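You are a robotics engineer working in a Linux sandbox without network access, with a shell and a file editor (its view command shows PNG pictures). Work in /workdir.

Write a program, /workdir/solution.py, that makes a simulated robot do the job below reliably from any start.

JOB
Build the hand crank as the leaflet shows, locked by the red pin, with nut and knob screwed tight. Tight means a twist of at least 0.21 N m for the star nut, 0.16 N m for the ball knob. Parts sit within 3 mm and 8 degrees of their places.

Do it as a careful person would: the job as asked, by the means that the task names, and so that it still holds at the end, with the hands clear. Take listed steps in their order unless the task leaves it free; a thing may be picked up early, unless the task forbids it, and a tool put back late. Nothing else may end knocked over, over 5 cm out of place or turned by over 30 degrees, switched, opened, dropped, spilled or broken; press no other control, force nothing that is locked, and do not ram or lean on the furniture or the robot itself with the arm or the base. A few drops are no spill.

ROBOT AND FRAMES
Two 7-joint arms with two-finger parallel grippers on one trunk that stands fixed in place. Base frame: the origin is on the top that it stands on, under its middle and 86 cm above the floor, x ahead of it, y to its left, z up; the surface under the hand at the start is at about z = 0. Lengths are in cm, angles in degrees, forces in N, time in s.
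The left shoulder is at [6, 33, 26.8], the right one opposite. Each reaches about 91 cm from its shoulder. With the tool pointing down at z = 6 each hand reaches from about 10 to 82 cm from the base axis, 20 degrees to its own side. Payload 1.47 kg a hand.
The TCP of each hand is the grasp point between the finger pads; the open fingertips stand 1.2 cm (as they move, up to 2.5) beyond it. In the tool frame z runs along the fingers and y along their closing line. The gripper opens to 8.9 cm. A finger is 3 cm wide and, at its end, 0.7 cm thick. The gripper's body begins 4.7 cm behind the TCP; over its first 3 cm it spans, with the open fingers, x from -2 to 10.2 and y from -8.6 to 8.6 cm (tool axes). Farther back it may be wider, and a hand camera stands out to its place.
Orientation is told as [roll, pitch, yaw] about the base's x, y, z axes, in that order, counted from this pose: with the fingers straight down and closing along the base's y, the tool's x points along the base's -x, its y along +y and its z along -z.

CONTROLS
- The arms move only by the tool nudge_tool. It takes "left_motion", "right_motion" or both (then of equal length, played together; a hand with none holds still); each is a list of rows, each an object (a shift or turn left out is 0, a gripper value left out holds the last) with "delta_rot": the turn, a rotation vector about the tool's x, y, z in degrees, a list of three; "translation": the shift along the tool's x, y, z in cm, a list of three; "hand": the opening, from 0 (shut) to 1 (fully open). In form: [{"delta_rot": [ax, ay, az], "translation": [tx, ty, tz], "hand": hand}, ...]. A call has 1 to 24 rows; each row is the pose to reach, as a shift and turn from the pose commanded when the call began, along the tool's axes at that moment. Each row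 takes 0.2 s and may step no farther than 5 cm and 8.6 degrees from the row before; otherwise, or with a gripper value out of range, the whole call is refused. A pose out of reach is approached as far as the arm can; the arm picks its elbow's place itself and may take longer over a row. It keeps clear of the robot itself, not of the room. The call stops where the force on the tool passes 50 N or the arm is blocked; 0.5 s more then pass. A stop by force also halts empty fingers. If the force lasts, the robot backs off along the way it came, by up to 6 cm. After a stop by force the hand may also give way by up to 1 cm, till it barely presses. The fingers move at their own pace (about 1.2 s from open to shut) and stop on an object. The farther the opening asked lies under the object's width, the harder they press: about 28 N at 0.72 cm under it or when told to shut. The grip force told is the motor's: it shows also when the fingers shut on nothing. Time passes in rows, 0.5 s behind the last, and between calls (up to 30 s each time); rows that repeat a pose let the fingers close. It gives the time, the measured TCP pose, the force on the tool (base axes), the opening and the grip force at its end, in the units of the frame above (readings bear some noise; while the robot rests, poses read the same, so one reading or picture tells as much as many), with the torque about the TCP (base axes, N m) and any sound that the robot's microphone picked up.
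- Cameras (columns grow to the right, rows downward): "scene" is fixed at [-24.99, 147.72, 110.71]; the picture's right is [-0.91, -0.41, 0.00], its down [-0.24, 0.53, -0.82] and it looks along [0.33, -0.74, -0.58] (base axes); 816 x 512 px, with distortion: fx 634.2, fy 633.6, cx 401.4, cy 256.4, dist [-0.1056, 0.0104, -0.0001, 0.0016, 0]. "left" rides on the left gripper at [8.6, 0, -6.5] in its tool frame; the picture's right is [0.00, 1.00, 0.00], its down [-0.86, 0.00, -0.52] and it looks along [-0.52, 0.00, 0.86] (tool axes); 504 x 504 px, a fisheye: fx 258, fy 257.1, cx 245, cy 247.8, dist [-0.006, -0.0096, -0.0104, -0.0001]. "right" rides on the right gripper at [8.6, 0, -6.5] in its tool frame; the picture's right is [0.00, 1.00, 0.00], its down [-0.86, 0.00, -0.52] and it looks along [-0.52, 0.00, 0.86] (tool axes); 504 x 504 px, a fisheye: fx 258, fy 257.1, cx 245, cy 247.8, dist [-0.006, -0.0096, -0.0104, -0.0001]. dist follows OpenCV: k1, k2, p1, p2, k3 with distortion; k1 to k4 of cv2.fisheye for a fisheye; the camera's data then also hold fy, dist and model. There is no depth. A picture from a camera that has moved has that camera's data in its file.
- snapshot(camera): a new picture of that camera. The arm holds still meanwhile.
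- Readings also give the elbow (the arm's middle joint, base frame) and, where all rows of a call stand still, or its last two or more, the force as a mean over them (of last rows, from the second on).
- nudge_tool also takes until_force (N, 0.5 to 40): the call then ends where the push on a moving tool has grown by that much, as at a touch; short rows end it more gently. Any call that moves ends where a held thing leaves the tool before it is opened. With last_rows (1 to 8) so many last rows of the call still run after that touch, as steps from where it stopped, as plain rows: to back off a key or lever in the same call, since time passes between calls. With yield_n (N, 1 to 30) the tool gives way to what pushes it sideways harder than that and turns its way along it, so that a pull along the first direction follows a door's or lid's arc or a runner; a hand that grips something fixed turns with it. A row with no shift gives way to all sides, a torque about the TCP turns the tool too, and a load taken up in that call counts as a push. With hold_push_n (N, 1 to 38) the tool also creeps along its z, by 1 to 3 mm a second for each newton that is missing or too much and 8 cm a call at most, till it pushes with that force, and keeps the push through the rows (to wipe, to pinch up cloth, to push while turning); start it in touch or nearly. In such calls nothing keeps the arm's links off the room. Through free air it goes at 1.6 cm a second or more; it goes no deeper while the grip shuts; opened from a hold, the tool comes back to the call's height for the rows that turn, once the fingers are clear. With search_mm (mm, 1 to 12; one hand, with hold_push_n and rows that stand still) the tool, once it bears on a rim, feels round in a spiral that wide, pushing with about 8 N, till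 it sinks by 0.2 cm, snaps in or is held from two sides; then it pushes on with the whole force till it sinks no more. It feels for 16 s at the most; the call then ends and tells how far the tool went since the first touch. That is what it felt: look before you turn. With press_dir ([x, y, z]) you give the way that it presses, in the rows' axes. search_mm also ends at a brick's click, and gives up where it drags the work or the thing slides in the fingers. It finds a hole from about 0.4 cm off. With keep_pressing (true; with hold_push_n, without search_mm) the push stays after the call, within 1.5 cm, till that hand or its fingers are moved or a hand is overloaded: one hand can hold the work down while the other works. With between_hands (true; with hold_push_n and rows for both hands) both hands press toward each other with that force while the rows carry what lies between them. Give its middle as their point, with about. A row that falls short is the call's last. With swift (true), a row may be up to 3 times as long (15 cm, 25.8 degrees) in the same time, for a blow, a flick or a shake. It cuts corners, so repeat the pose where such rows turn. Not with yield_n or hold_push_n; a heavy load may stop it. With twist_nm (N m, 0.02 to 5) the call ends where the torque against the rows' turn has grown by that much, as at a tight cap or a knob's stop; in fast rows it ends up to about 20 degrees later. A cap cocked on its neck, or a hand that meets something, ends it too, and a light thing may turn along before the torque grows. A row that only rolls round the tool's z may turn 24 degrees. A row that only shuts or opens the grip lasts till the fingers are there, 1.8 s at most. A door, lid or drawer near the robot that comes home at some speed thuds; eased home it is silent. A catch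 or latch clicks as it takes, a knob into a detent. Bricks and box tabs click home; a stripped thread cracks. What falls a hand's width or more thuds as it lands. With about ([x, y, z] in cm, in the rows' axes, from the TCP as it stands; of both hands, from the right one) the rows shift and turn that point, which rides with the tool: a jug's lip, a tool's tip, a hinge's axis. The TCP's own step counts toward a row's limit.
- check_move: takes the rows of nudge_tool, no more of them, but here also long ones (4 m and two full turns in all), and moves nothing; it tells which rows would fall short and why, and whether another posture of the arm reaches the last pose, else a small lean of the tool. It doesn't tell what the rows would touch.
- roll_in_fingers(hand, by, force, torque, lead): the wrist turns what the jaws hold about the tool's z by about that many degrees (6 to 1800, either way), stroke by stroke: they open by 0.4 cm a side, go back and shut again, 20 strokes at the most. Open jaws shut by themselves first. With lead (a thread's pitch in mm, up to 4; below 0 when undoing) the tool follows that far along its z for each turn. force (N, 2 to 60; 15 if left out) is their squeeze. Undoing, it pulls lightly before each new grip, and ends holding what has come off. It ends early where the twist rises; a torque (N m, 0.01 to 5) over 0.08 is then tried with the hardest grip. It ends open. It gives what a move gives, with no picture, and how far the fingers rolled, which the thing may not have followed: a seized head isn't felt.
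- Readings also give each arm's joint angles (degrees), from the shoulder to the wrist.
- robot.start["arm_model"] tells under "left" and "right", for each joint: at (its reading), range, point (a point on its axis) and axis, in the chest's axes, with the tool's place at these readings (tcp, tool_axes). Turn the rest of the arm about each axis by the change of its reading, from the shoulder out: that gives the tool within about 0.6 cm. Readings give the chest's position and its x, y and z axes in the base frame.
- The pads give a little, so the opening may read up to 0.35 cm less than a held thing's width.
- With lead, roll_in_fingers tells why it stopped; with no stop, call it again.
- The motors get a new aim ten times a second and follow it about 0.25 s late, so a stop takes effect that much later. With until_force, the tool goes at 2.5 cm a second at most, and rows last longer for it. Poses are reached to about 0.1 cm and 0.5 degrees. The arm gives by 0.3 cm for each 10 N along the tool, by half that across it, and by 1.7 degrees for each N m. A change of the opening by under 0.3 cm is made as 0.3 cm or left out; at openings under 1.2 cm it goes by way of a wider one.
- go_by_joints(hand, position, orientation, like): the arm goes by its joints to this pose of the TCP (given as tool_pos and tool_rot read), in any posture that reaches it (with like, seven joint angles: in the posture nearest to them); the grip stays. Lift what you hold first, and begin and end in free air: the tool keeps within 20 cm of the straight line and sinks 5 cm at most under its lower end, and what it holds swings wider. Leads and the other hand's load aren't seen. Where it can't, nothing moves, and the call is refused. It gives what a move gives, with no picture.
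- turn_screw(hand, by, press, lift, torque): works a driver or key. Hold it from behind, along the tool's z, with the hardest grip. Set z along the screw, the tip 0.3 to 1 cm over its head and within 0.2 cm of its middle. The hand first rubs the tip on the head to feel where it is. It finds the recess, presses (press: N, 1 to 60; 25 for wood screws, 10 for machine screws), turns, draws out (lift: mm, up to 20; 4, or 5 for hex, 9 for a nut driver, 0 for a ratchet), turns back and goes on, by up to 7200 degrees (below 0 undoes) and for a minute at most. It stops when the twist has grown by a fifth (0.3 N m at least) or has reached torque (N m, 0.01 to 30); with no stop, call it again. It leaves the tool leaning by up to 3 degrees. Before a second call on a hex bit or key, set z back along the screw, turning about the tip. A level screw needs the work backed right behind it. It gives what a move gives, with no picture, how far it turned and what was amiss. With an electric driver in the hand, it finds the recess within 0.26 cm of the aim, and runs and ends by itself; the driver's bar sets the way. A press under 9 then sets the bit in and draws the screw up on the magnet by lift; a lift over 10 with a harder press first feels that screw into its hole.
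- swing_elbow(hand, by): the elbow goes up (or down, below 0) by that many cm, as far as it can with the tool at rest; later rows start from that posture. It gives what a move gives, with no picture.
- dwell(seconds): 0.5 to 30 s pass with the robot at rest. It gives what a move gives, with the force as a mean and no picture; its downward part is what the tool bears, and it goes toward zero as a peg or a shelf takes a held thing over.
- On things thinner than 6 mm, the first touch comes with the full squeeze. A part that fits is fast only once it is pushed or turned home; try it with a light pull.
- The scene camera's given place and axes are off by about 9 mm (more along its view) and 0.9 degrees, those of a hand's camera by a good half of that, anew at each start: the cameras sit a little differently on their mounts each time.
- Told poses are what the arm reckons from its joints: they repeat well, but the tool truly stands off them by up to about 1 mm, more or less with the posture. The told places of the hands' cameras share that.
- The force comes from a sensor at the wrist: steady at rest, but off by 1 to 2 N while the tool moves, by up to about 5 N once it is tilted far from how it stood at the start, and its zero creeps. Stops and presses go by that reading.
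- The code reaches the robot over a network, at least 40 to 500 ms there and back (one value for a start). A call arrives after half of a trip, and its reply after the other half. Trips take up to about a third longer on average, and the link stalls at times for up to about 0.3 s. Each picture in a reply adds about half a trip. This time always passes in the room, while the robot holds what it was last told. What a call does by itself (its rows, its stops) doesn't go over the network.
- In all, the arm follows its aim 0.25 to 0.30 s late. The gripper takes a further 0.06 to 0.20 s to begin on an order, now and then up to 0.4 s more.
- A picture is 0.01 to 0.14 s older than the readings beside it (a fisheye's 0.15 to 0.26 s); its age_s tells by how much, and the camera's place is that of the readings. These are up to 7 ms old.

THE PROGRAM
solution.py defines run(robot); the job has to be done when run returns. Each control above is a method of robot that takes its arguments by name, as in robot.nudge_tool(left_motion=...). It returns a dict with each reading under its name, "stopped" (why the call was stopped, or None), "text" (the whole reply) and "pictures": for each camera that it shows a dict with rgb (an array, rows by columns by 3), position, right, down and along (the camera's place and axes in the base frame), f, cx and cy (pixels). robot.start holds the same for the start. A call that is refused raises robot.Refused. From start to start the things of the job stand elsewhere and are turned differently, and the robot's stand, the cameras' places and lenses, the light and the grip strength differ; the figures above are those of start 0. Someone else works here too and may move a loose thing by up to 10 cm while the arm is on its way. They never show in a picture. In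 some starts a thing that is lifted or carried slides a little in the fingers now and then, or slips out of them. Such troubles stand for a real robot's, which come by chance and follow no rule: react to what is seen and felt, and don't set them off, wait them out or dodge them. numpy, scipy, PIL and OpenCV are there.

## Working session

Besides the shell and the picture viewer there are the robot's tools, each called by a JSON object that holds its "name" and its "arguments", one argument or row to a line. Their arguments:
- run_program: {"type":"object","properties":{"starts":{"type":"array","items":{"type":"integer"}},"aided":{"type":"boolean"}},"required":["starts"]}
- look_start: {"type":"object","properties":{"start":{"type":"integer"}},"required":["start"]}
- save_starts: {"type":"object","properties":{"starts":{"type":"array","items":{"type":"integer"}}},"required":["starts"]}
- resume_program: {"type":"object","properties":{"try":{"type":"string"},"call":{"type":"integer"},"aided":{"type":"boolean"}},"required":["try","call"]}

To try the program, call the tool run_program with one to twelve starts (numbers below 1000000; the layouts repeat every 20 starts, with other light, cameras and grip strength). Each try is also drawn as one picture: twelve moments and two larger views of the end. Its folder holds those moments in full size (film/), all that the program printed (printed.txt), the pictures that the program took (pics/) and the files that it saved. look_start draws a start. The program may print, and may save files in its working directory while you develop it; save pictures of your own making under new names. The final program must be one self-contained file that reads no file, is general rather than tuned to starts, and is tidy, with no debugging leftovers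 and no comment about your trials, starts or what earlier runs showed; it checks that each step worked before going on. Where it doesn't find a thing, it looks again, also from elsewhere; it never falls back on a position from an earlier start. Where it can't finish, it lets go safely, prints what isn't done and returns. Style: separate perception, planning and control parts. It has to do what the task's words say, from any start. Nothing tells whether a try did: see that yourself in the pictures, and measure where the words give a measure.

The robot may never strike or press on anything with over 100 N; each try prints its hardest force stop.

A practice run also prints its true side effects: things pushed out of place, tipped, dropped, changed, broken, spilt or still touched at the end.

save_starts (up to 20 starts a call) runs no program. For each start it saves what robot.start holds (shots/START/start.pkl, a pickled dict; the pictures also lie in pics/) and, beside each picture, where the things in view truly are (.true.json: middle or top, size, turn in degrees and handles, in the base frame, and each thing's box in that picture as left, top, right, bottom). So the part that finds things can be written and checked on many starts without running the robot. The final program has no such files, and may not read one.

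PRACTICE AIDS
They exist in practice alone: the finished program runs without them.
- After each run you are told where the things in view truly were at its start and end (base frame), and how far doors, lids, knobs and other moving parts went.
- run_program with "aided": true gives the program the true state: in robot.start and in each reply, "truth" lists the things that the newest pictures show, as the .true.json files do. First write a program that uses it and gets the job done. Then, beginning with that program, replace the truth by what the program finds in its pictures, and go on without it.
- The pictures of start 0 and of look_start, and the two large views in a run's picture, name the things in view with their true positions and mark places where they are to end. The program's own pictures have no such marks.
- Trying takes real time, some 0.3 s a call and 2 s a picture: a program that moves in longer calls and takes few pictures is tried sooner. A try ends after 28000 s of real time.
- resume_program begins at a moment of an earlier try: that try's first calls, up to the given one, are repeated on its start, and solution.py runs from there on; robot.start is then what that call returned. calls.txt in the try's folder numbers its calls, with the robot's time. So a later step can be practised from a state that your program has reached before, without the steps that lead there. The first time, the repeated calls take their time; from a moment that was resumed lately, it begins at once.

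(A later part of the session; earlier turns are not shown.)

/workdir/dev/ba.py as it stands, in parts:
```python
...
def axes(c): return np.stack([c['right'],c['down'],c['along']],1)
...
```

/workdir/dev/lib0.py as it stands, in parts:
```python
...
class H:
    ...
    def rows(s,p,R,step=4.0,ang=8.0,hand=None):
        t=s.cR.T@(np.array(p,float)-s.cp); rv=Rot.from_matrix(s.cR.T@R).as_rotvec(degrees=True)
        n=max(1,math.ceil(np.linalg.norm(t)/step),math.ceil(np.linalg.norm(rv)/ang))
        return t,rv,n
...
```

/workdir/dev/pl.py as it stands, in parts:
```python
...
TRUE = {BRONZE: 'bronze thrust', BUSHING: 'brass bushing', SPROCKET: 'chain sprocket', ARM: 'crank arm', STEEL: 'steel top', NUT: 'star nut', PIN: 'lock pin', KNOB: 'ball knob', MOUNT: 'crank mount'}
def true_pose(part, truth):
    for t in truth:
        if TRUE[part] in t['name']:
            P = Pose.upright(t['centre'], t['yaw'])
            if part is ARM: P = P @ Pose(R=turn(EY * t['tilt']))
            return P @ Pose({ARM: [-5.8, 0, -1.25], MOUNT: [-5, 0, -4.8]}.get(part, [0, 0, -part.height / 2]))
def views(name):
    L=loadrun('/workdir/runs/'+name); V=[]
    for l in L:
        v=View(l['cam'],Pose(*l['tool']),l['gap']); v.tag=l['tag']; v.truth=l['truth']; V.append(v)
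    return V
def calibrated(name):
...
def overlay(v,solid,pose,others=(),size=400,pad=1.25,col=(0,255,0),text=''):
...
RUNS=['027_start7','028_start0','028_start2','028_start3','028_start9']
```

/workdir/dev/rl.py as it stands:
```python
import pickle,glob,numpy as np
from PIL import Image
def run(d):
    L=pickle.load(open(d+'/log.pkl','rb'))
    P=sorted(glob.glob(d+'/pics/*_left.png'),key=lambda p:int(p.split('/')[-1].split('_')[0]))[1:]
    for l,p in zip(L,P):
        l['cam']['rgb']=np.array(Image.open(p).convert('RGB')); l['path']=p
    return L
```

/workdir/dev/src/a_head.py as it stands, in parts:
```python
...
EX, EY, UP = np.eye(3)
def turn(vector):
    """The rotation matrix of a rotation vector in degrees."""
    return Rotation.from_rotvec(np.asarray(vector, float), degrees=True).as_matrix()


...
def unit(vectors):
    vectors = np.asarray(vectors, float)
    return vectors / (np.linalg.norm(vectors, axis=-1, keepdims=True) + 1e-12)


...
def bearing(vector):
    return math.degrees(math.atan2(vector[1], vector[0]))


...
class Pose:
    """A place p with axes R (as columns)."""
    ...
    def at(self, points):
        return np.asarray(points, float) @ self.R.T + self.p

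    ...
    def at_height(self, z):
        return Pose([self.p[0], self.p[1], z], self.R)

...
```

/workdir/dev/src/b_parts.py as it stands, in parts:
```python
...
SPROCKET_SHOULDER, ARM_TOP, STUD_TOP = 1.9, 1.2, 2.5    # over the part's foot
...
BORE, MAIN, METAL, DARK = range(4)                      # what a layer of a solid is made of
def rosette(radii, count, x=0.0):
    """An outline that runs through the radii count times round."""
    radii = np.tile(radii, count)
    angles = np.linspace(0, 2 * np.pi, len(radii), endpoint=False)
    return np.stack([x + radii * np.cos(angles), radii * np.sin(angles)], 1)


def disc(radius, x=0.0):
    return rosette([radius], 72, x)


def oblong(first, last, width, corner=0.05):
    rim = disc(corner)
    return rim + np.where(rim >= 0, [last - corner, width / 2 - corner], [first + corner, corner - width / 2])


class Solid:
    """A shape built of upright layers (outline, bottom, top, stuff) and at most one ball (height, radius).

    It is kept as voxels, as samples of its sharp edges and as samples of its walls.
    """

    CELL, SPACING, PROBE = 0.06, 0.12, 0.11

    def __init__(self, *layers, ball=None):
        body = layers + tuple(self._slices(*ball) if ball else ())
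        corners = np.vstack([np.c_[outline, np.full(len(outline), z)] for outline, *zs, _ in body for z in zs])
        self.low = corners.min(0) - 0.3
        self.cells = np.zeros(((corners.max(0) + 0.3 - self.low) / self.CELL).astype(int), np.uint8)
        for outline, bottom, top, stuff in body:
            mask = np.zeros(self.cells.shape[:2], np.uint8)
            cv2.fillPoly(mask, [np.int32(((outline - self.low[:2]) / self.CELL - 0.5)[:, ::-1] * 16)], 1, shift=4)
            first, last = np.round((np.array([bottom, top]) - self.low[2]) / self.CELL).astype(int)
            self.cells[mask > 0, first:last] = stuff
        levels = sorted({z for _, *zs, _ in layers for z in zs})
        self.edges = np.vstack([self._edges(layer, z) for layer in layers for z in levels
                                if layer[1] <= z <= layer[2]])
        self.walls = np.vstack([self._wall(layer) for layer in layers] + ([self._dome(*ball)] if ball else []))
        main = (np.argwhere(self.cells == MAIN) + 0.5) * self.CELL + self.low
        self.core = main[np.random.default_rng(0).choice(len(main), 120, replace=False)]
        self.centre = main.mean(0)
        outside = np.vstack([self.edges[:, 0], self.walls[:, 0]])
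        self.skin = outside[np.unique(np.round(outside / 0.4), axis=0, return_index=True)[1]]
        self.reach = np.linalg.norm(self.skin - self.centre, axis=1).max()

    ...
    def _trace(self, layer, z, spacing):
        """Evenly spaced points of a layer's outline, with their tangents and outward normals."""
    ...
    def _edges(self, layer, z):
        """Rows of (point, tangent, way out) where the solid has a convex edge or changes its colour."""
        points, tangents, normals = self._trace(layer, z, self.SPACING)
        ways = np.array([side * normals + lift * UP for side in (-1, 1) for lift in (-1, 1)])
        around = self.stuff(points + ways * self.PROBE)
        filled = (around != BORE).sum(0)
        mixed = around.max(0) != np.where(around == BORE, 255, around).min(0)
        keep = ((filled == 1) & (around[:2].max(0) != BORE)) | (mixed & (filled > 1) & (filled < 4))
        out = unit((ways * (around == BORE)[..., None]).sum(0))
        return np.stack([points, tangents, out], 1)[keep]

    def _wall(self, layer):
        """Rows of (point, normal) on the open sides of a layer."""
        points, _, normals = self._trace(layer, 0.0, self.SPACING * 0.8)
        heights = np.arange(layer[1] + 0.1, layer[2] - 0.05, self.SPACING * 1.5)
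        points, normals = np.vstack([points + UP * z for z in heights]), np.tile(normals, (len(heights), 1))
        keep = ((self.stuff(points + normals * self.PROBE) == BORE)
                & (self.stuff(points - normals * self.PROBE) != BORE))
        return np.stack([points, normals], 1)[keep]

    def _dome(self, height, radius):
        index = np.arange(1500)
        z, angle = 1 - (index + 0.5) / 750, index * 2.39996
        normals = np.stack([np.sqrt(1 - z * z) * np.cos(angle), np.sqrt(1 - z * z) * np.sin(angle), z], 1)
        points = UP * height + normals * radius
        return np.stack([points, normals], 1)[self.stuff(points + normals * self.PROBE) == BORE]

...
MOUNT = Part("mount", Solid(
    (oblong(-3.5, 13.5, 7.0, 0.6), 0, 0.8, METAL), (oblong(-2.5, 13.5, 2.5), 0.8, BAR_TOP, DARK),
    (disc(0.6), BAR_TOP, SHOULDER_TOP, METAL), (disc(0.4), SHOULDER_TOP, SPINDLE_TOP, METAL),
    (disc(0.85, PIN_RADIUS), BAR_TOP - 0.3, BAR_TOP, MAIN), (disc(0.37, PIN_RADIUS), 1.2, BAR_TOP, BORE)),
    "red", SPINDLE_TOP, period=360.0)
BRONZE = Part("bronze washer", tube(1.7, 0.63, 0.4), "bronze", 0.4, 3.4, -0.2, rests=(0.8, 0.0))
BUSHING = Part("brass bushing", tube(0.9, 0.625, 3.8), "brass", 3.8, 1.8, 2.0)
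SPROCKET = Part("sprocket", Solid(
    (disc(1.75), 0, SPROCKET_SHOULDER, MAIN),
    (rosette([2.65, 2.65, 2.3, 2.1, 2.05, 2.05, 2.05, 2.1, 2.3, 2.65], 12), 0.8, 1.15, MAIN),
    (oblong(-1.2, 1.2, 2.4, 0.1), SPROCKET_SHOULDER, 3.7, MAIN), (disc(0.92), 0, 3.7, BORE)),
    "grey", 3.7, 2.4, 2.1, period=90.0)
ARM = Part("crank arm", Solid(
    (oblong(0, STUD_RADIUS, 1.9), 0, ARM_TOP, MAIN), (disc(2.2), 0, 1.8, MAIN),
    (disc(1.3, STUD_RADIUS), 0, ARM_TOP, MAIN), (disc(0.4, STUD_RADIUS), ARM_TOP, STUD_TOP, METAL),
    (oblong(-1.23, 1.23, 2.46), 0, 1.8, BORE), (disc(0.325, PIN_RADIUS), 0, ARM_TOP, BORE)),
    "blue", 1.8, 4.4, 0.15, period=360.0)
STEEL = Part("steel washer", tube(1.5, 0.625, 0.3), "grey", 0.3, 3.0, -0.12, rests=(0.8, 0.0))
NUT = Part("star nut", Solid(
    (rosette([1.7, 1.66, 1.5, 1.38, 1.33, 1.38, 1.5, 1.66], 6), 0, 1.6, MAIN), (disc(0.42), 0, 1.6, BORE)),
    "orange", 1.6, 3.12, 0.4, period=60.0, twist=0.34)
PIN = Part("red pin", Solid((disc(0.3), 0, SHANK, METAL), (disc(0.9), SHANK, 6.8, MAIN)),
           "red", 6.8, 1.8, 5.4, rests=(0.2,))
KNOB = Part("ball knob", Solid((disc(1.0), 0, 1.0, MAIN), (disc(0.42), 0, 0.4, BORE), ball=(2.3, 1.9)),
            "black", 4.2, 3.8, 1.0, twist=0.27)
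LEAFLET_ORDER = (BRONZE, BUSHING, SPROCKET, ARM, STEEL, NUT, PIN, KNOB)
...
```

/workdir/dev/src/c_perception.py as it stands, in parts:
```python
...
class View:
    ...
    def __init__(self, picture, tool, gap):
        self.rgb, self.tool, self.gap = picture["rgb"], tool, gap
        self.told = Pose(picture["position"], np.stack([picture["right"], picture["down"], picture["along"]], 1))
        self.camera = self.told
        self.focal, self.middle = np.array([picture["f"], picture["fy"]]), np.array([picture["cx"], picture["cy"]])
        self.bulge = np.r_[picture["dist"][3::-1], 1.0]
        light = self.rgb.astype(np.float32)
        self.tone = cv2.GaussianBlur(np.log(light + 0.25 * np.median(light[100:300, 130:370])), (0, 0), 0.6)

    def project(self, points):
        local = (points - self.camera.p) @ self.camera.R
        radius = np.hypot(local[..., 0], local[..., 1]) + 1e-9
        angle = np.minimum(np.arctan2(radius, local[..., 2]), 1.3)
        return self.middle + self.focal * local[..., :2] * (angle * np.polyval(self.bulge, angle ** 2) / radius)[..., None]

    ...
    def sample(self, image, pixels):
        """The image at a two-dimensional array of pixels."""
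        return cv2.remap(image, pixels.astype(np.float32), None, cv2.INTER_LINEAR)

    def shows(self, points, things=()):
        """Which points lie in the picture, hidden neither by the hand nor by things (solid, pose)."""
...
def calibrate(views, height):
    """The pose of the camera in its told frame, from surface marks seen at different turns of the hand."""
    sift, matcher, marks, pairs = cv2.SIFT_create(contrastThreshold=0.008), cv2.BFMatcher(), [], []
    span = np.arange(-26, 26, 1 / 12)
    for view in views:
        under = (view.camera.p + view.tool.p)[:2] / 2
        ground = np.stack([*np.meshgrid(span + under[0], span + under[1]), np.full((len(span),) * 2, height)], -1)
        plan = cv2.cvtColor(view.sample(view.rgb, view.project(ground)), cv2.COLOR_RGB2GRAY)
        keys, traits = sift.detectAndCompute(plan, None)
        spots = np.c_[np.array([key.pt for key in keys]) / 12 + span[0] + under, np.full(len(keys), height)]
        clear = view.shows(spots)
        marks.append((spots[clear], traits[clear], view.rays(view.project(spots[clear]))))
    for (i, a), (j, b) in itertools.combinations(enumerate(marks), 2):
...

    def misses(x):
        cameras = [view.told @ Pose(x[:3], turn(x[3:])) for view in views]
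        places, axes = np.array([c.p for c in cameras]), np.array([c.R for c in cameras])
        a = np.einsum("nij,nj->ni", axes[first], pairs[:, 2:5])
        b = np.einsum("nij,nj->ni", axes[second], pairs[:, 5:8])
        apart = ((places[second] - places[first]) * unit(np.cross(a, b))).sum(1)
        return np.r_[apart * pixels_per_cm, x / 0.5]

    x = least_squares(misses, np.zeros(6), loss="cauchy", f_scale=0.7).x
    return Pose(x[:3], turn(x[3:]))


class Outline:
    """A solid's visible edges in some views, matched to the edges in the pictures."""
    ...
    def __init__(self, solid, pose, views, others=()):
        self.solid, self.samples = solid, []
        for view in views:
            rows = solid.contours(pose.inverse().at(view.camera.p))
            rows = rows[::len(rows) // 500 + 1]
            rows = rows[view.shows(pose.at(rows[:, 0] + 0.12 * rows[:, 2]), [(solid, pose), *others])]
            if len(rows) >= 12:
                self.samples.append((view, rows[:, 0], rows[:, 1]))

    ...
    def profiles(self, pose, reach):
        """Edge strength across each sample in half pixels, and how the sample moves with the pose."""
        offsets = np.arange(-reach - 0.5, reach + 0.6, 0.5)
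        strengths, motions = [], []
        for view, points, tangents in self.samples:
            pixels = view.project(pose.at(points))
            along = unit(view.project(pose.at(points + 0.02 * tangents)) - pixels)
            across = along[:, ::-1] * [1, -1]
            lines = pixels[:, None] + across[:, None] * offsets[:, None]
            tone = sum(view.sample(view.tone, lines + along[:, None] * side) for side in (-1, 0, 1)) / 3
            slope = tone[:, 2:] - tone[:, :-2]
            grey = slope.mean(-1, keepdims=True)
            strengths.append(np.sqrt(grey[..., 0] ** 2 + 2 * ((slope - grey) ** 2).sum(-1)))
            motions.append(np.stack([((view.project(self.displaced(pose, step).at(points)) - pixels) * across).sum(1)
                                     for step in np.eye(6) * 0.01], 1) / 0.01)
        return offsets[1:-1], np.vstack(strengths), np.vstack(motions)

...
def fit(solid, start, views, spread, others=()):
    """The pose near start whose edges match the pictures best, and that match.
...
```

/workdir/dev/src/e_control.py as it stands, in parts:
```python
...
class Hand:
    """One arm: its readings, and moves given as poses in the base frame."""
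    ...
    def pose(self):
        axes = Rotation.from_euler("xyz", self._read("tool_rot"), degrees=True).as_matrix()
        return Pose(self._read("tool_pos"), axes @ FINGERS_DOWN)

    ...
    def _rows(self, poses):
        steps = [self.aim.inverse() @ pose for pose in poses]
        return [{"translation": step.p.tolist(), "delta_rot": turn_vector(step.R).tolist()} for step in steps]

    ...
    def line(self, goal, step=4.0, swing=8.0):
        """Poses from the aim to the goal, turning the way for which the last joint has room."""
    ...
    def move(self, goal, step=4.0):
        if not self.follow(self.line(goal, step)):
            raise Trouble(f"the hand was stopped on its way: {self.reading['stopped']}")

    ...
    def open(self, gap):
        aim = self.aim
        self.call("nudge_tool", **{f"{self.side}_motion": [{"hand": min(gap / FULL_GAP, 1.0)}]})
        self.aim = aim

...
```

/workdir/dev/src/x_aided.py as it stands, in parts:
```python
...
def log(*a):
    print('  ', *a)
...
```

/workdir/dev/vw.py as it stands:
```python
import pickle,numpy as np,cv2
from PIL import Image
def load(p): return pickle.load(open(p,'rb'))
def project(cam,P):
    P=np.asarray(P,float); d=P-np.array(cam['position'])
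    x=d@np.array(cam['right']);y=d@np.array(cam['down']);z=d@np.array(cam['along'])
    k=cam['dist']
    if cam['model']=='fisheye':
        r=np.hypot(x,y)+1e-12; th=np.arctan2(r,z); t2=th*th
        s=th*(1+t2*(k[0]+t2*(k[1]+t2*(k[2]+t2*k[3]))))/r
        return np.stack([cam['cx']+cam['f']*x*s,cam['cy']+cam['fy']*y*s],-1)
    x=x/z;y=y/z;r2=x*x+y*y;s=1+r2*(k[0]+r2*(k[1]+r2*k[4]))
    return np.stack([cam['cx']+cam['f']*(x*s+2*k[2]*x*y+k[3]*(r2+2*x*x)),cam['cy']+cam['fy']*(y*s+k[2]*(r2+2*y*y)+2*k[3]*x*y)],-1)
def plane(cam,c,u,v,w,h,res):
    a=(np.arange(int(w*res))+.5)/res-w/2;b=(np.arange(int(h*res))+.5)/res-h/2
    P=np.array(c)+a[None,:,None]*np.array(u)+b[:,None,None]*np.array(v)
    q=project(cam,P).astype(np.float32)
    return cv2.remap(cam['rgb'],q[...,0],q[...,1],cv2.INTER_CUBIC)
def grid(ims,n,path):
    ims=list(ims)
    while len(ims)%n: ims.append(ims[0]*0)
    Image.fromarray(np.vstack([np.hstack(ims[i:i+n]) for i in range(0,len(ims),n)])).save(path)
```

View /workdir/v/a.png

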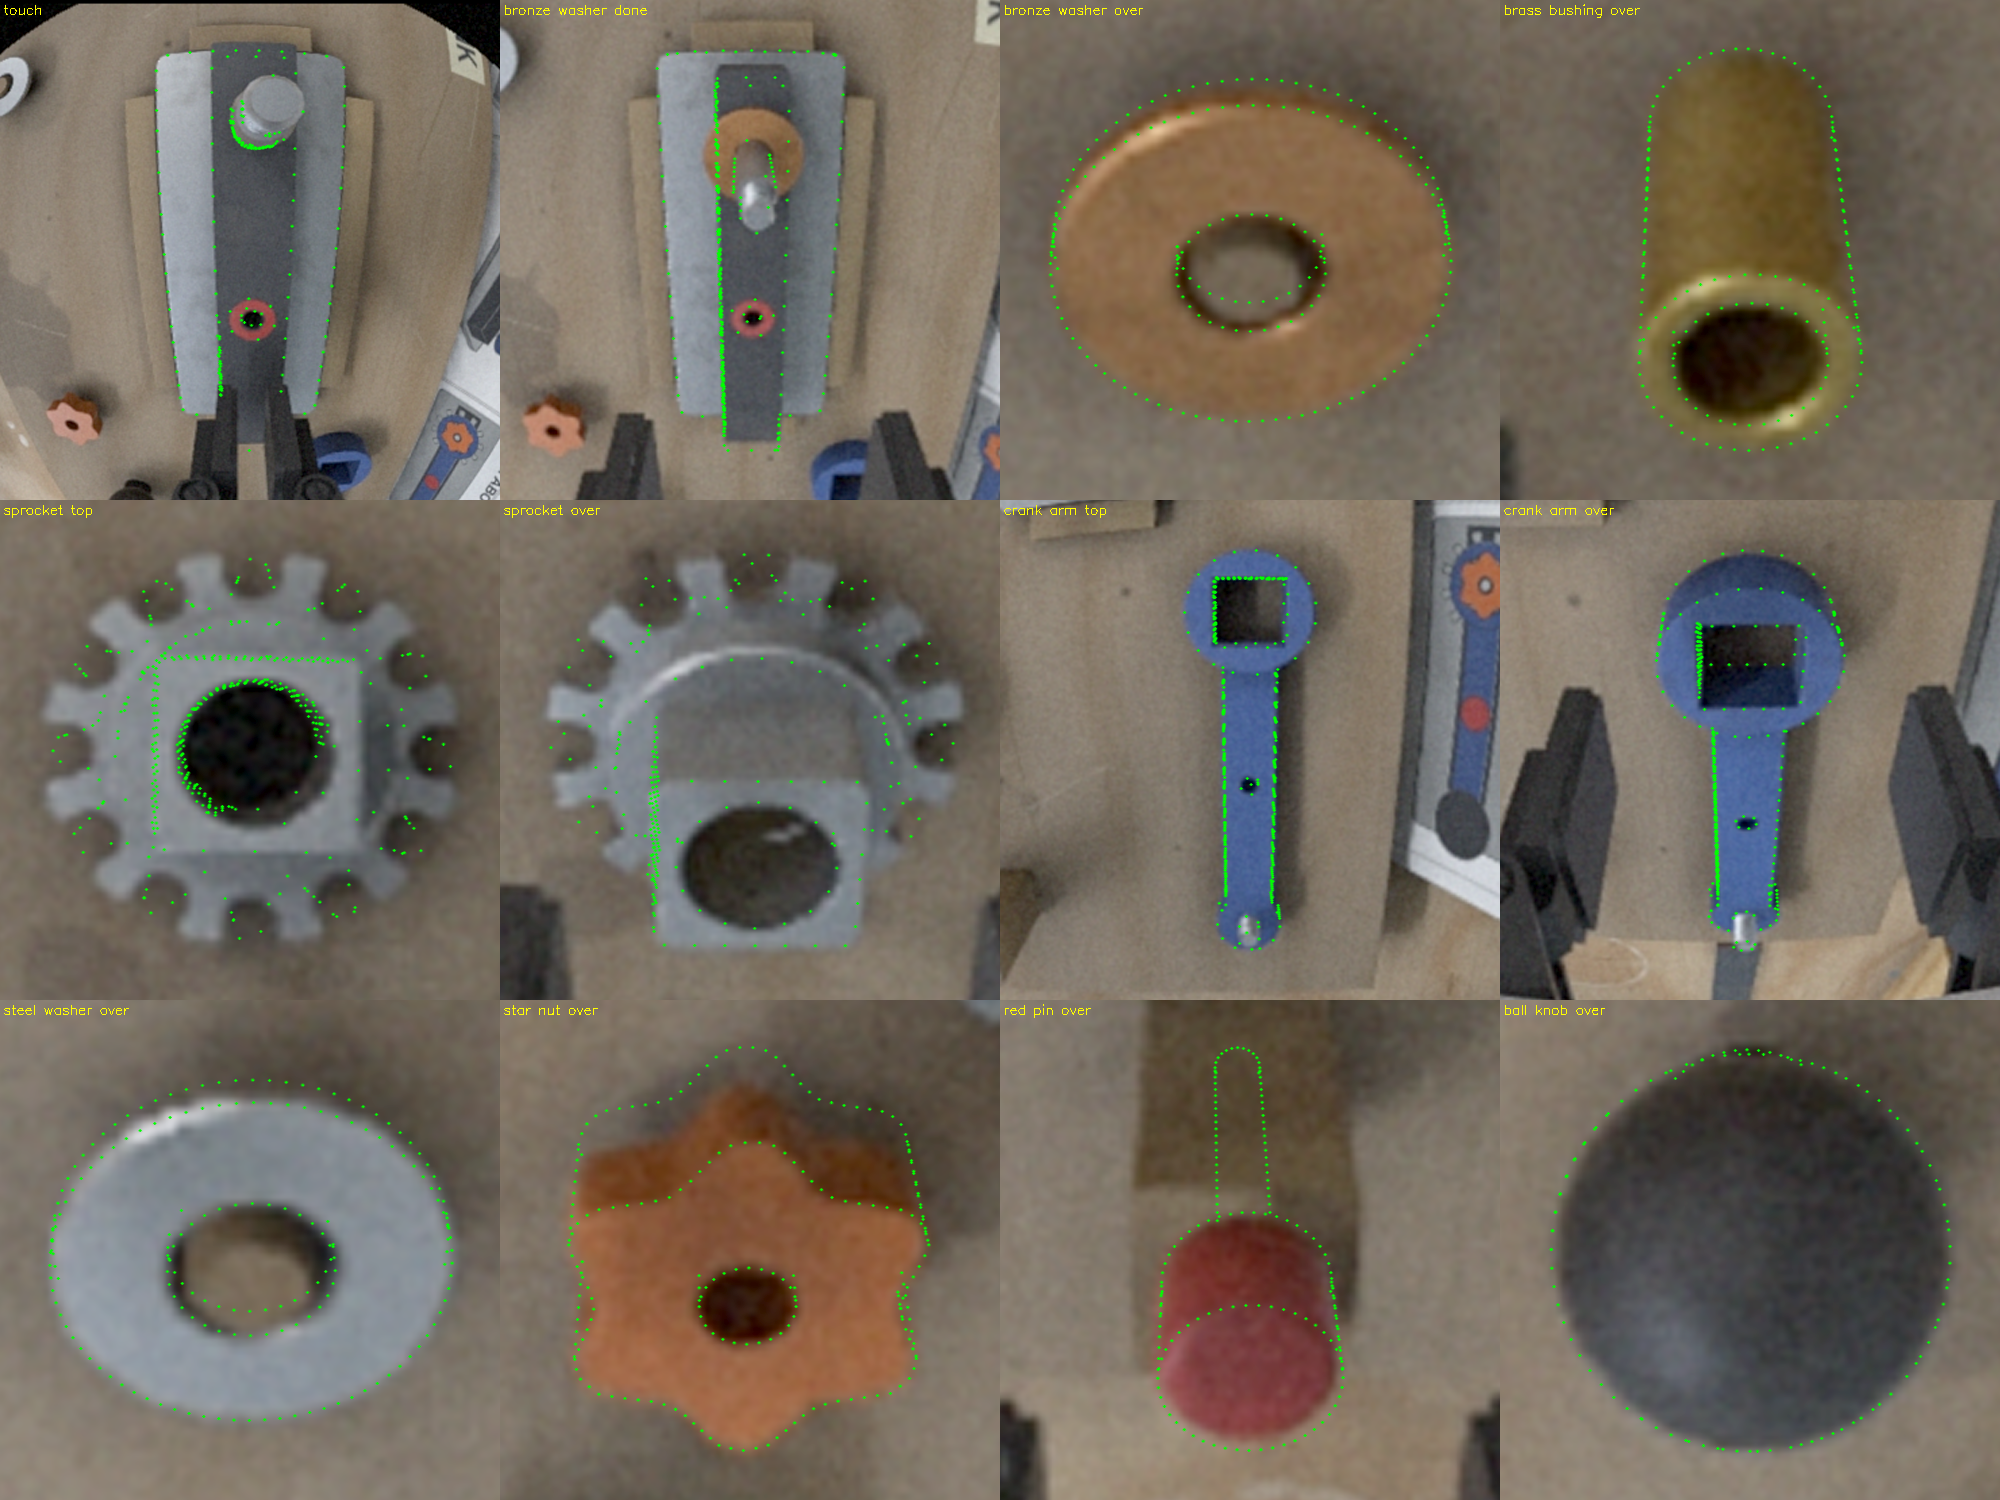

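```bash
cd /workdir/dev; rm cal_*; python - <<'E'
s=open('src/c_perception.py').read()
s=s.replace('''    def misses(x):
        cameras = [view.told @ Pose(x[:3], turn(x[3:])) for view in views]''','''    level = (views[0].told.R.T @ views[0].tool.R)[:, :2]

    def misses(x):
        cameras = [view.told @ Pose(level @ x[:2], turn(x[2:])) for view in views]''')
s=s.replace('''np.zeros(6), loss="cauchy", f_scale=0.7).x
    return Pose(x[:3], turn(x[3:]))''','''np.zeros(5), loss="cauchy", f_scale=0.7).x
    return Pose(level @ x[:2], turn(x[2:]))''')
s=s.replace('''from surface marks seen at different turns of the hand."""''','''from surface marks seen at different turns of the hand.

    Turns about the upright tool can't tell how high the camera sits; that is left to a touch.
    """''')
open('src/c_perception.py','w').write(s)
s=open('src/b_parts.py').read()
s=s.replace("oblong(-2.5, 13.5, 2.5)","oblong(-3.0, 13.0, 2.5)")
s=s.replace("rosette([2.65, 2.65, 2.3, 2.1, 2.05, 2.05, 2.05, 2.1, 2.3, 2.65], 12)","rosette([2.05, 2.06, 2.08, 2.13, 2.2, 2.35] + [2.66] * 9 + [2.35, 2.2, 2.13, 2.08, 2.06], 12)")
s=s.replace("(rosette([1.7, 1.66, 1.5, 1.38, 1.33, 1.38, 1.5, 1.66], 6), 0, 1.6, MAIN), (disc(0.42), 0, 1.6, BORE))","(disc(0.9), 0, 0.5, MAIN), (rosette([1.7, 1.66, 1.5, 1.38, 1.33, 1.38, 1.5, 1.66], 6), 0.5, 1.6, MAIN),\n    (disc(0.42), 0, 1.6, BORE))")
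s=s.replace('''"""Rows of (point, normal) on the open sides of a layer."""
        points, _, normals = self._trace(layer, 0.0, self.SPACING * 0.8)
''','''"""Rows of (point, normal, way along) on the open sides of a layer; the last is 0 where it is straight."""
        points, tangents, normals = self._trace(layer, 0.0, self.SPACING * 0.8)
''') if 0 else s
s=s.replace('''        self.walls = np.vstack([self._wall(layer) for layer in layers] + ([self._dome(*ball)] if ball else []))
''','''        walls = [self._wall(layer) for layer in layers] + ([self._dome(*ball)] if ball else [])
        self.walls = np.vstack([wall[(np.abs(wall[:, 1]).max(1) < 1 - 1e-9)] for wall in walls])
''')
s=s.replace("outside = np.vstack([self.edges[:, 0], self.walls[:, 0]])","outside = np.vstack([rows[:, 0] for rows in [self.edges] + walls])")
s=s.replace("as samples of its walls","as samples of its curved walls")
open('src/b_parts.py','w').write(s)
E
cat > t2.py <<'E'
from pl import *
import collections
data=[calibrated(r) for r in RUNS[:4]]
for part in [MOUNT]+list(LEAFLET_ORDER):
    G=collections.defaultdict(list)
    for V in data:
        U=[v for v in V if v.tag in(part.name+' over',part.name+' top')][-2:] if part is not MOUNT else V[8:9]
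        if not U: continue
        P=true_pose(part,U[-1].truth); U=U+[v for v in V[:8] if true_pose(part,v.truth) is not None and np.linalg.norm(true_pose(part,v.truth).p-P.p)<.2]
        Q,q=fit(part.solid,P,U,[.2,.2,0,0,0,2])
        for v in U:
            O=Outline(part.solid,Q,[v])
            if not O.samples: continue
            _,p,t=O.samples[0]; off,st,mo=O.profiles(Q,2)
            px=v.project(Q.at(p)); al=unit(v.project(Q.at(p+.02*t))-px); ac=al[:,::-1]*[1,-1]
            n=unit(np.cross(t,UP)); lim=abs(t[:,2])>.5; n[lim]=unit(p[lim]*[1,1,0])
            jr=((v.project(Q.at(p+.01*n))-px)*ac).sum(1)/.01; jz=mo[:,2]
            k=st.argmax(1); ok=(k>0)&(k<len(off)-1)&(st.max(1)>.07)
            for i in range(len(p)):
                c=np.array([0,0]); r=np.hypot(*p[i,:2])
                for cx in (6.5,12.5):
                    if np.hypot(p[i,0]-cx,p[i,1])<1.35 and abs(abs(p[i,1])-.95)>.001 and abs(abs(p[i,1])-1.25)>.001 and part in(MOUNT,ARM): r=np.hypot(p[i,0]-cx,p[i,1])
                key=('limb' if lim[i] else round(p[i,2],2), round(r,2))
                G[key].append((ok[i],off[k[i]],jr[i],jz[i]))
    print(part.name)
    for key,a in sorted(G.items(),key=str):
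        a=np.array(a)
        if len(a)<150: continue
        b=a[a[:,0]>0]
        if len(b)>20: print('   ',key[0],key[1],len(a),round(len(b)/len(a),2),np.linalg.solve(b[:,2:].T@b[:,2:]+np.eye(2)*30,b[:,2:].T@b[:,1]).round(3))
V=data[3]; T={v.tag:v for v in V}; ims=[]
for tag,p in [('sprocket top',SPROCKET),('sprocket over',SPROCKET),('star nut top',NUT),('star nut over',NUT),('red pin top',NUT),('steel washer over',NUT)]:
    v=[w for w in V if w.tag==tag][0 if tag=='star nut top' else -1]
    if tag=='red pin top': v=T['touch']
    P=true_pose(p,v.truth)
    if P is None: v=V[4];P=true_pose(p,v.truth)
    Q,q=fit(p.solid,P,[v],[.3,.3,0,0,0,3]); ims.append(overlay(v,p.solid,Q,size=450,text=tag+' %.2f'%q))
grid(ims,3,'../v/a.png')
E
python t2.py
```

```text
cal [0.38 0.26 0.16] [ 0.55 -0.32 -0.2 ] mount [ 0.02 -0.07 -0.35] -90.0 0.877249002456665
cal [ 0.64 -0.37 -0.22] [ 0.42 -0.16 -0.28] mount [-0.13 -0.02  0.  ] -90.0 0.909959614276886
cal [-0.14  0.27  0.16] [-0.24 -0.44 -0.19] mount [0.03 0.18 0.56] -89.86 0.913347065448761
cal [-0.43 -0.4  -0.24] [0.17 0.29 0.14] mount [ 0.04  0.08 -0.85] -90.0 0.8833620548248291
mount
    3.3 0.37 155 0.99 [-0.04  0.06]
    3.3 0.85 288 0.96 [-0.01  0.08]
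bronze washer
    limb 1.7 249 0.98 [-0.01  0.11]
    0.0 0.63 619 0.79 [-0.01  0.18]
    0.0 1.7 1693 0.89 [-0.02  0.16]
    0.1 0.63 158 0.84 [-0.01  0.1 ]
    0.1 1.7 190 1.0 [-0.01  0.12]
    0.28 0.63 158 0.84 [-0.    0.04]
    0.28 1.7 187 1.0 [-0.01  0.01]
    0.4 0.63 960 0.83 [-0.01 -0.02]
    0.4 1.7 2656 0.98 [-0.01 -0.05]
brass bushing
    limb 0.9 991 0.89 [-0.04  0.15]
    0.0 0.9 583 0.97 [-0.05  0.07]
    3.8 0.62 686 0.98 [-0.06 -0.01]
    3.8 0.9 1008 0.47 [-0.02 -0.04]
sprocket
    limb 1.75 168 0.21 [0.07 0.06]
    0.8 2.66 369 0.82 [0.07 0.22]
    1.15 2.66 468 0.89 [ 0.08 -0.02]
    1.9 1.75 591 0.44 [ 0.05 -0.01]
    3.7 0.92 451 1.0 [-0.05  0.06]
crank arm
    limb 1.3 150 0.99 [-0.16  0.02]
    limb 2.2 378 0.99 [-0.02  0.09]
    0.0 2.2 456 0.96 [-0.04  0.14]
    1.2 1.3 334 0.89 [ 0.01 -0.05]
    1.8 2.2 1104 0.87 [ 0.   -0.09]
    2.5 0.4 184 0.77 [-0.01 -0.04]
steel washer
    0.0 0.62 611 0.92 [-0.03  0.29]
    0.0 1.5 1243 0.95 [-0.01  0.22]
    0.1 1.5 162 1.0 [-0.01  0.04]
    0.3 0.62 783 1.0 [-0.01  0.05]
    0.3 1.5 1888 1.0 [ 0.   -0.02]
star nut
    1.6 0.42 296 0.96 [-0.03 -0.  ]
red pin
    limb 0.9 492 0.97 [-0.04  0.18]
    0.0 0.3 352 0.08 [-0.1  -0.26]
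    5.15 0.9 580 0.93 [-0.03  0.09]
    6.8 0.9 1025 0.87 [-0.04 -0.14]
ball knob
    0.0 1.0 344 0.99 [-0.    0.02]
```

View /workdir/v/a.png

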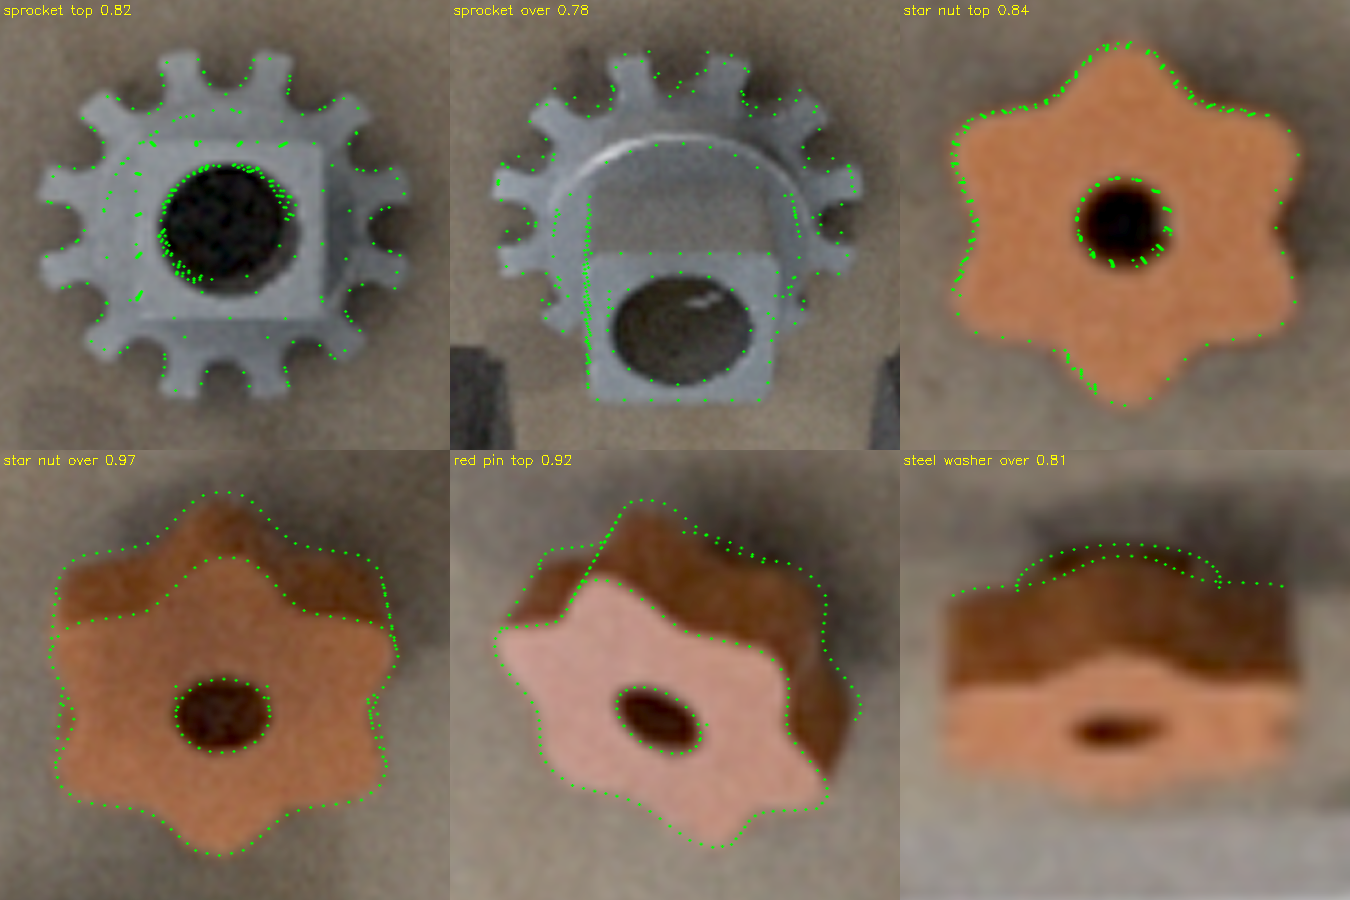

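```bash
cd /workdir/dev; rm cal_*; python - <<'E'
s=open('src/c_perception.py').read()
s=s.replace('''        light = self.rgb.astype(np.float32)
        self.tone = cv2.GaussianBlur(np.log(light + 0.25 * np.median(light[100:300, 130:370])), (0, 0), 0.6)
''','''        light = self.rgb.astype(np.float32)
        self.tone = cv2.GaussianBlur(light / np.median(light[100:300, 130:370]), (0, 0), 0.6)
''')
s=s.replace("slope = tone[:, 2:] - tone[:, :-2]","slope = (tone[:, 2:] - tone[:, :-2]) / (tone.mean((1, 2), keepdims=True) + 0.25)")
s=s.replace('''            rows = rows[::len(rows) // 500 + 1]
''','''            rows = rows[np.unique(view.project(pose.at(rows[:, 0])) // 2 @ [1, 1000], return_index=True)[1]]
''')
open('src/c_perception.py','w').write(s)
s=open('src/b_parts.py').read()
s=s.replace("(disc(0.9), 0, 0.5, MAIN)","(disc(0.9), 0, 0.6, MAIN)").replace("6), 0.5, 1.6, MAIN)","6), 0.6, 1.6, MAIN)")
s=s.replace("[2.66] * 9","[2.72] * 9").replace("(disc(1.75), 0, SPROCKET_SHOULDER","(disc(1.8), 0, SPROCKET_SHOULDER").replace("12), 0.8, 1.15, MAIN","12), 0.85, 1.15, MAIN")
s=s.replace("return np.stack([points, tangents, out], 1)[keep]","return np.stack([points - out * self.BEVEL * (filled == 1)[:, None], tangents, out], 1)[keep]")
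s=s.replace("CELL, SPACING, PROBE = 0.06, 0.12, 0.11","CELL, SPACING, PROBE, BEVEL = 0.06, 0.12, 0.11, 0.03")
open('src/b_parts.py','w').write(s)
s=open('src/c_perception.py').read()
s=s.replace("rows[:, 0] + 0.12 * rows[:, 2]","rows[:, 0] + 0.14 * rows[:, 2]")
open('src/c_perception.py','w').write(s)
E
cat > t3.py <<'E'
from pl import *
data=[calibrated(r) for r in RUNS]
S={p:[] for p in TRUE}; B=[]
def feats(v,mode):
    L=np.log(cv2.GaussianBlur(v.rgb.astype(np.float32),(0,0),1.0)+4)
    ref=np.median(L[445:480,200:300].reshape(-1,3),0) if mode==0 else np.median(L[60:280,130:370].reshape(-1,3),0) if mode==1 else np.full(3,np.median(L[60:280,130:370]))
    L=L-ref
    return np.stack([L[...,0]-L[...,1],L[...,2]-L[...,1],L.mean(-1)],-1).astype(np.float32)
cols={BRONZE:(200,120,40),BUSHING:(200,200,0),SPROCKET:(0,160,160),ARM:(0,0,255),STEEL:(0,220,0),NUT:(255,90,200),PIN:(255,0,0),KNOB:(0,0,0),MOUNT:(140,0,0)}
ims=[]
for mode in (0,1,2):
  im=np.full((1200,640,3),255,np.uint8)
  def put(f,c):
    for a,b,l in f:
        cv2.circle(im,(int(260+a*260),int(250-b*220)),1,c,-1); cv2.circle(im,(int(260+(a-b)*130),int(850-l*170)),1,c,-1)
  for V in data:
    for v in V:
        if not(v.tag=='survey' or v.tag.endswith((' top',' over','search'))): continue
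        F=feats(v,mode); m=true_pose(MOUNT,V[1].truth)
        g=m.at(np.c_[np.random.uniform(-24,34,40),np.random.uniform(-14,-4,40),np.zeros(40)]); g=g[v.shows(g)]
        if len(g): put(v.sample(F,v.project(g)[None])[0],(170,170,170))
        for p in TRUE:
            P=true_pose(p,v.truth)
            if P is None or P.p[2]>5: continue
            g=P.at(p.solid.core[:12]); g=g[v.shows(g)]
            if len(g): put(v.sample(F,v.project(g)[None])[0],cols[p])
  for k in np.arange(-1,1.6,.5):
    cv2.putText(im,str(k),(int(260+k*260),595),0,.4,0); cv2.putText(im,str(k),(0,int(250-k*220)),0,.4,0); cv2.putText(im,str(k),(0,int(850-k*170)),0,.4,0);cv2.putText(im,str(2*k),(int(260+k*260),1195),0,.4,0)
  ims.append(im)
grid(ims,3,'../v/a.png')
E
python t3.py
```

```text
cal [0.38 0.26 0.16] [ 0.55 -0.32 -0.2 ] mount [ 0.02 -0.06 -0.31] -90.05 0.8559259176254272
cal [ 0.64 -0.37 -0.22] [ 0.42 -0.16 -0.28] mount [-0.13 -0.02  0.05] -89.95 0.8257240056991577
cal [-0.14  0.27  0.16] [-0.24 -0.44 -0.19] mount [0.03 0.18 0.6 ] -89.86 0.8418283462524414
cal [-0.43 -0.4  -0.24] [0.17 0.29 0.14] mount [ 0.04  0.09 -0.8 ] -89.99 0.8056920766830444
cal [-0.05  0.69  0.42] [ 0.23 -0.08 -0.36] mount [ 0.05 -0.05  0.46] -90.04 0.8485660552978516
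```

View /workdir/v/a.png

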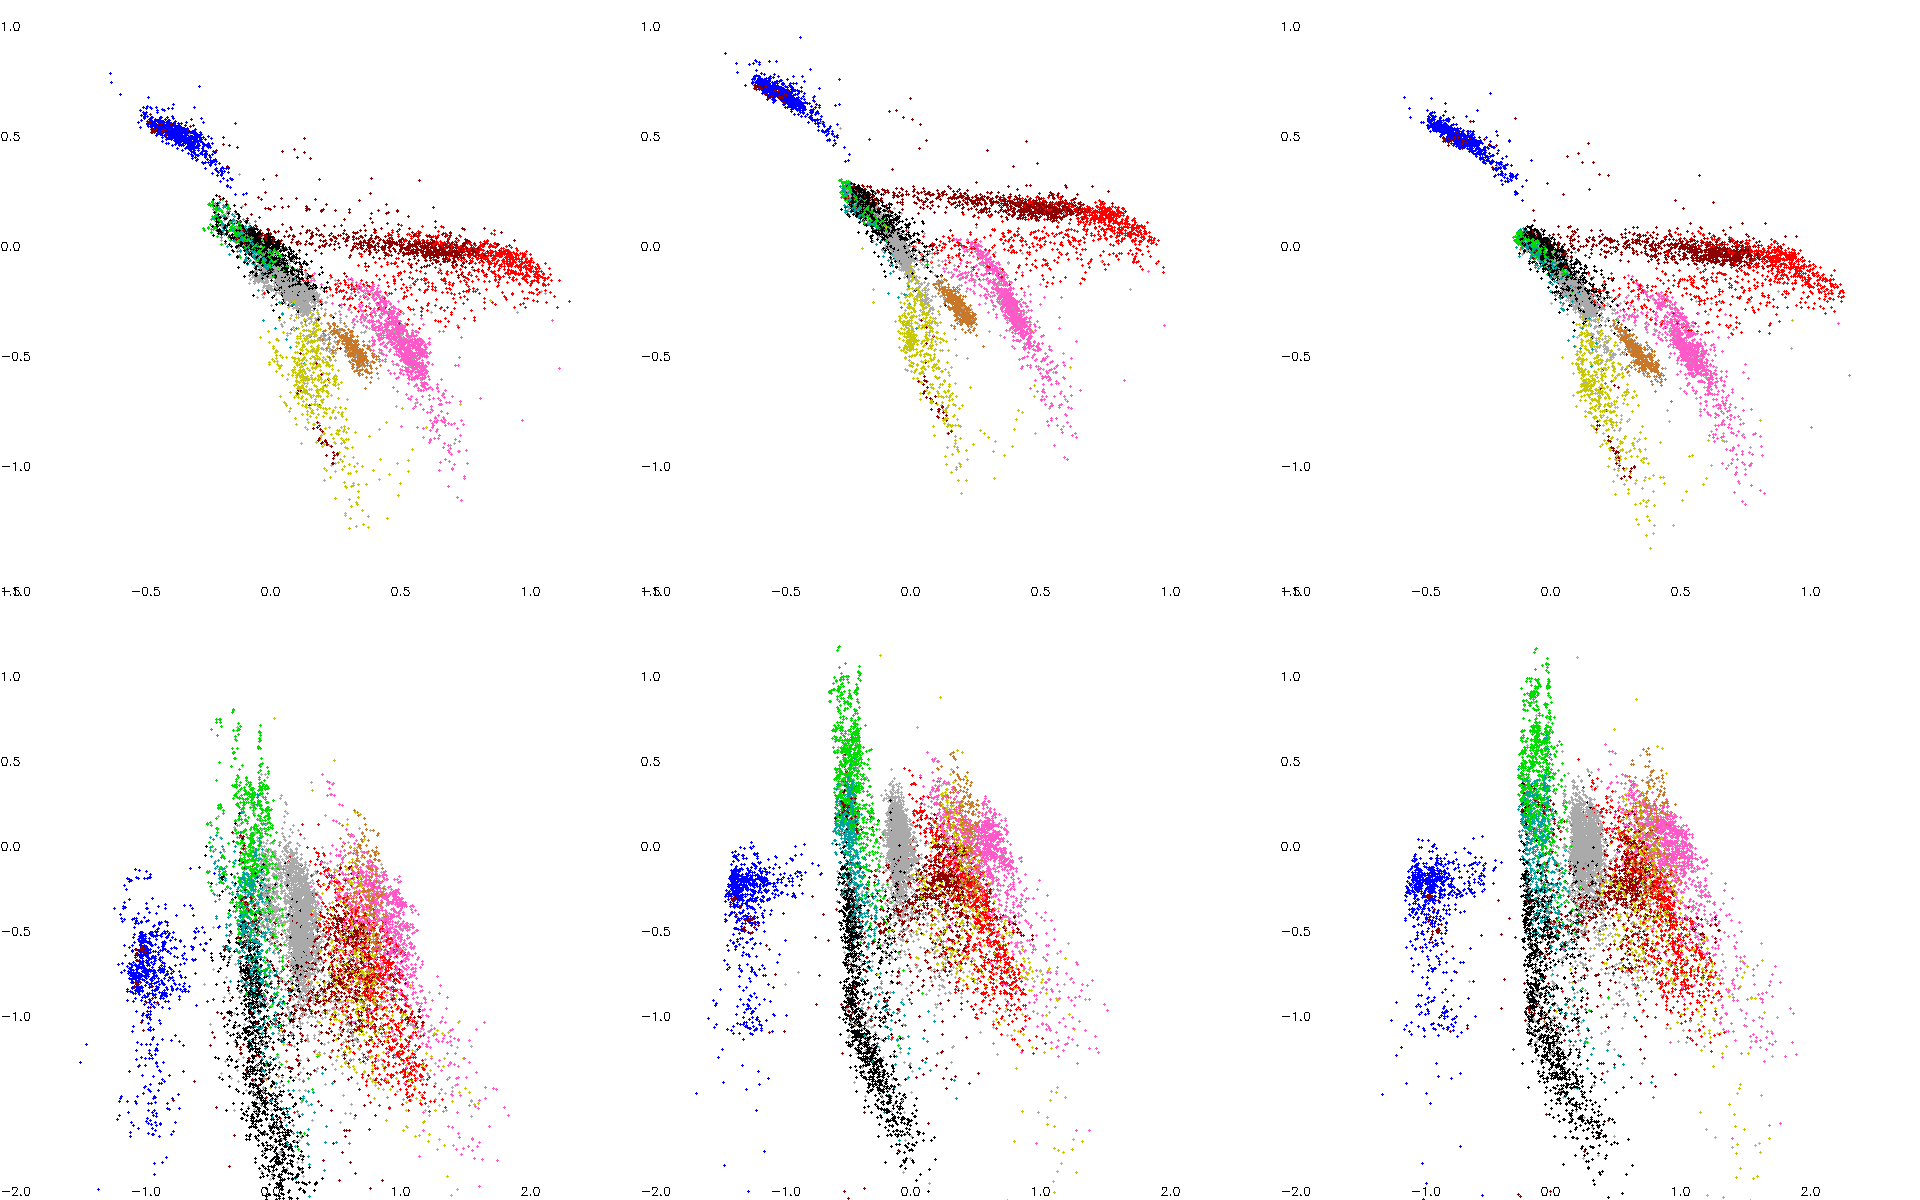

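```bash
cd /workdir/dev/src; cat > x_probe.py <<'E'

def run(robot):
    h = Hand(robot, 'left'); r = Hand(robot, 'right'); r.move(Pose([34, -27, 31], tool_axes(60)))
    h.move(Pose([32, 26, 22], tool_axes(-90)))
    def ok(goal, show=False):
        rows = h.line(goal.at_height(19), 12, 30) + [goal]
        rep = robot.check_move(left_motion=h._rows(rows))
        if show: print({k: v for k, v in rep.items() if k != 'pictures'})
        return rep['text']
    def T(p, yaw, lean): return Pose(p, tool_axes(yaw) @ turn(EY * -lean))
    ok(T([30, 30, 6], -90, 0), True); ok(T([20.8, 30, 6.5], -90, 0), True)
    good = ok(T([30, 30, 6], -90, 0))[:25]
    short = lambda t: '.' if 'short' not in t else 'x'
    for d in (11, 13, 15, 16, 17, 18, 19):
        print(d, [''.join(short(ok(T([6 + d, 33, 6], yaw, lean))) for lean in (0, 6, 12, 20)) for yaw in (-180, -130, -90)], [''.join(short(ok(T([6 + d, 33, 6], yaw, -lean))) for lean in (6, 12, 20)) for yaw in (-45,)])
    for p in ([30, 42, 5], [30, 8, 5]):
        print(p, [(yaw, ''.join(short(ok(T(p, yaw, lean))) for lean in (-65, -45, 30))) for yaw in range(-315, 1, 45)])
    print(ok(T([30, 42, 5], -180, -65)))
E
cat a_head.py > /tmp/p.py; python - <<'E'
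s=open('a_head.py').read()+open('b_parts.py').read()+'''
FINGERS_DOWN = np.diag([-1.0, 1.0, -1.0])
def tool_axes(yaw): return turn(UP * yaw) @ FINGERS_DOWN
def tool_yaw(axes): return bearing(axes[:, 1]) - 90.0
'''+open('e_control.py').read()+open('x_probe.py').read()
open('../../solution.py','w').write(s)
E
```

```text
(no output)
```

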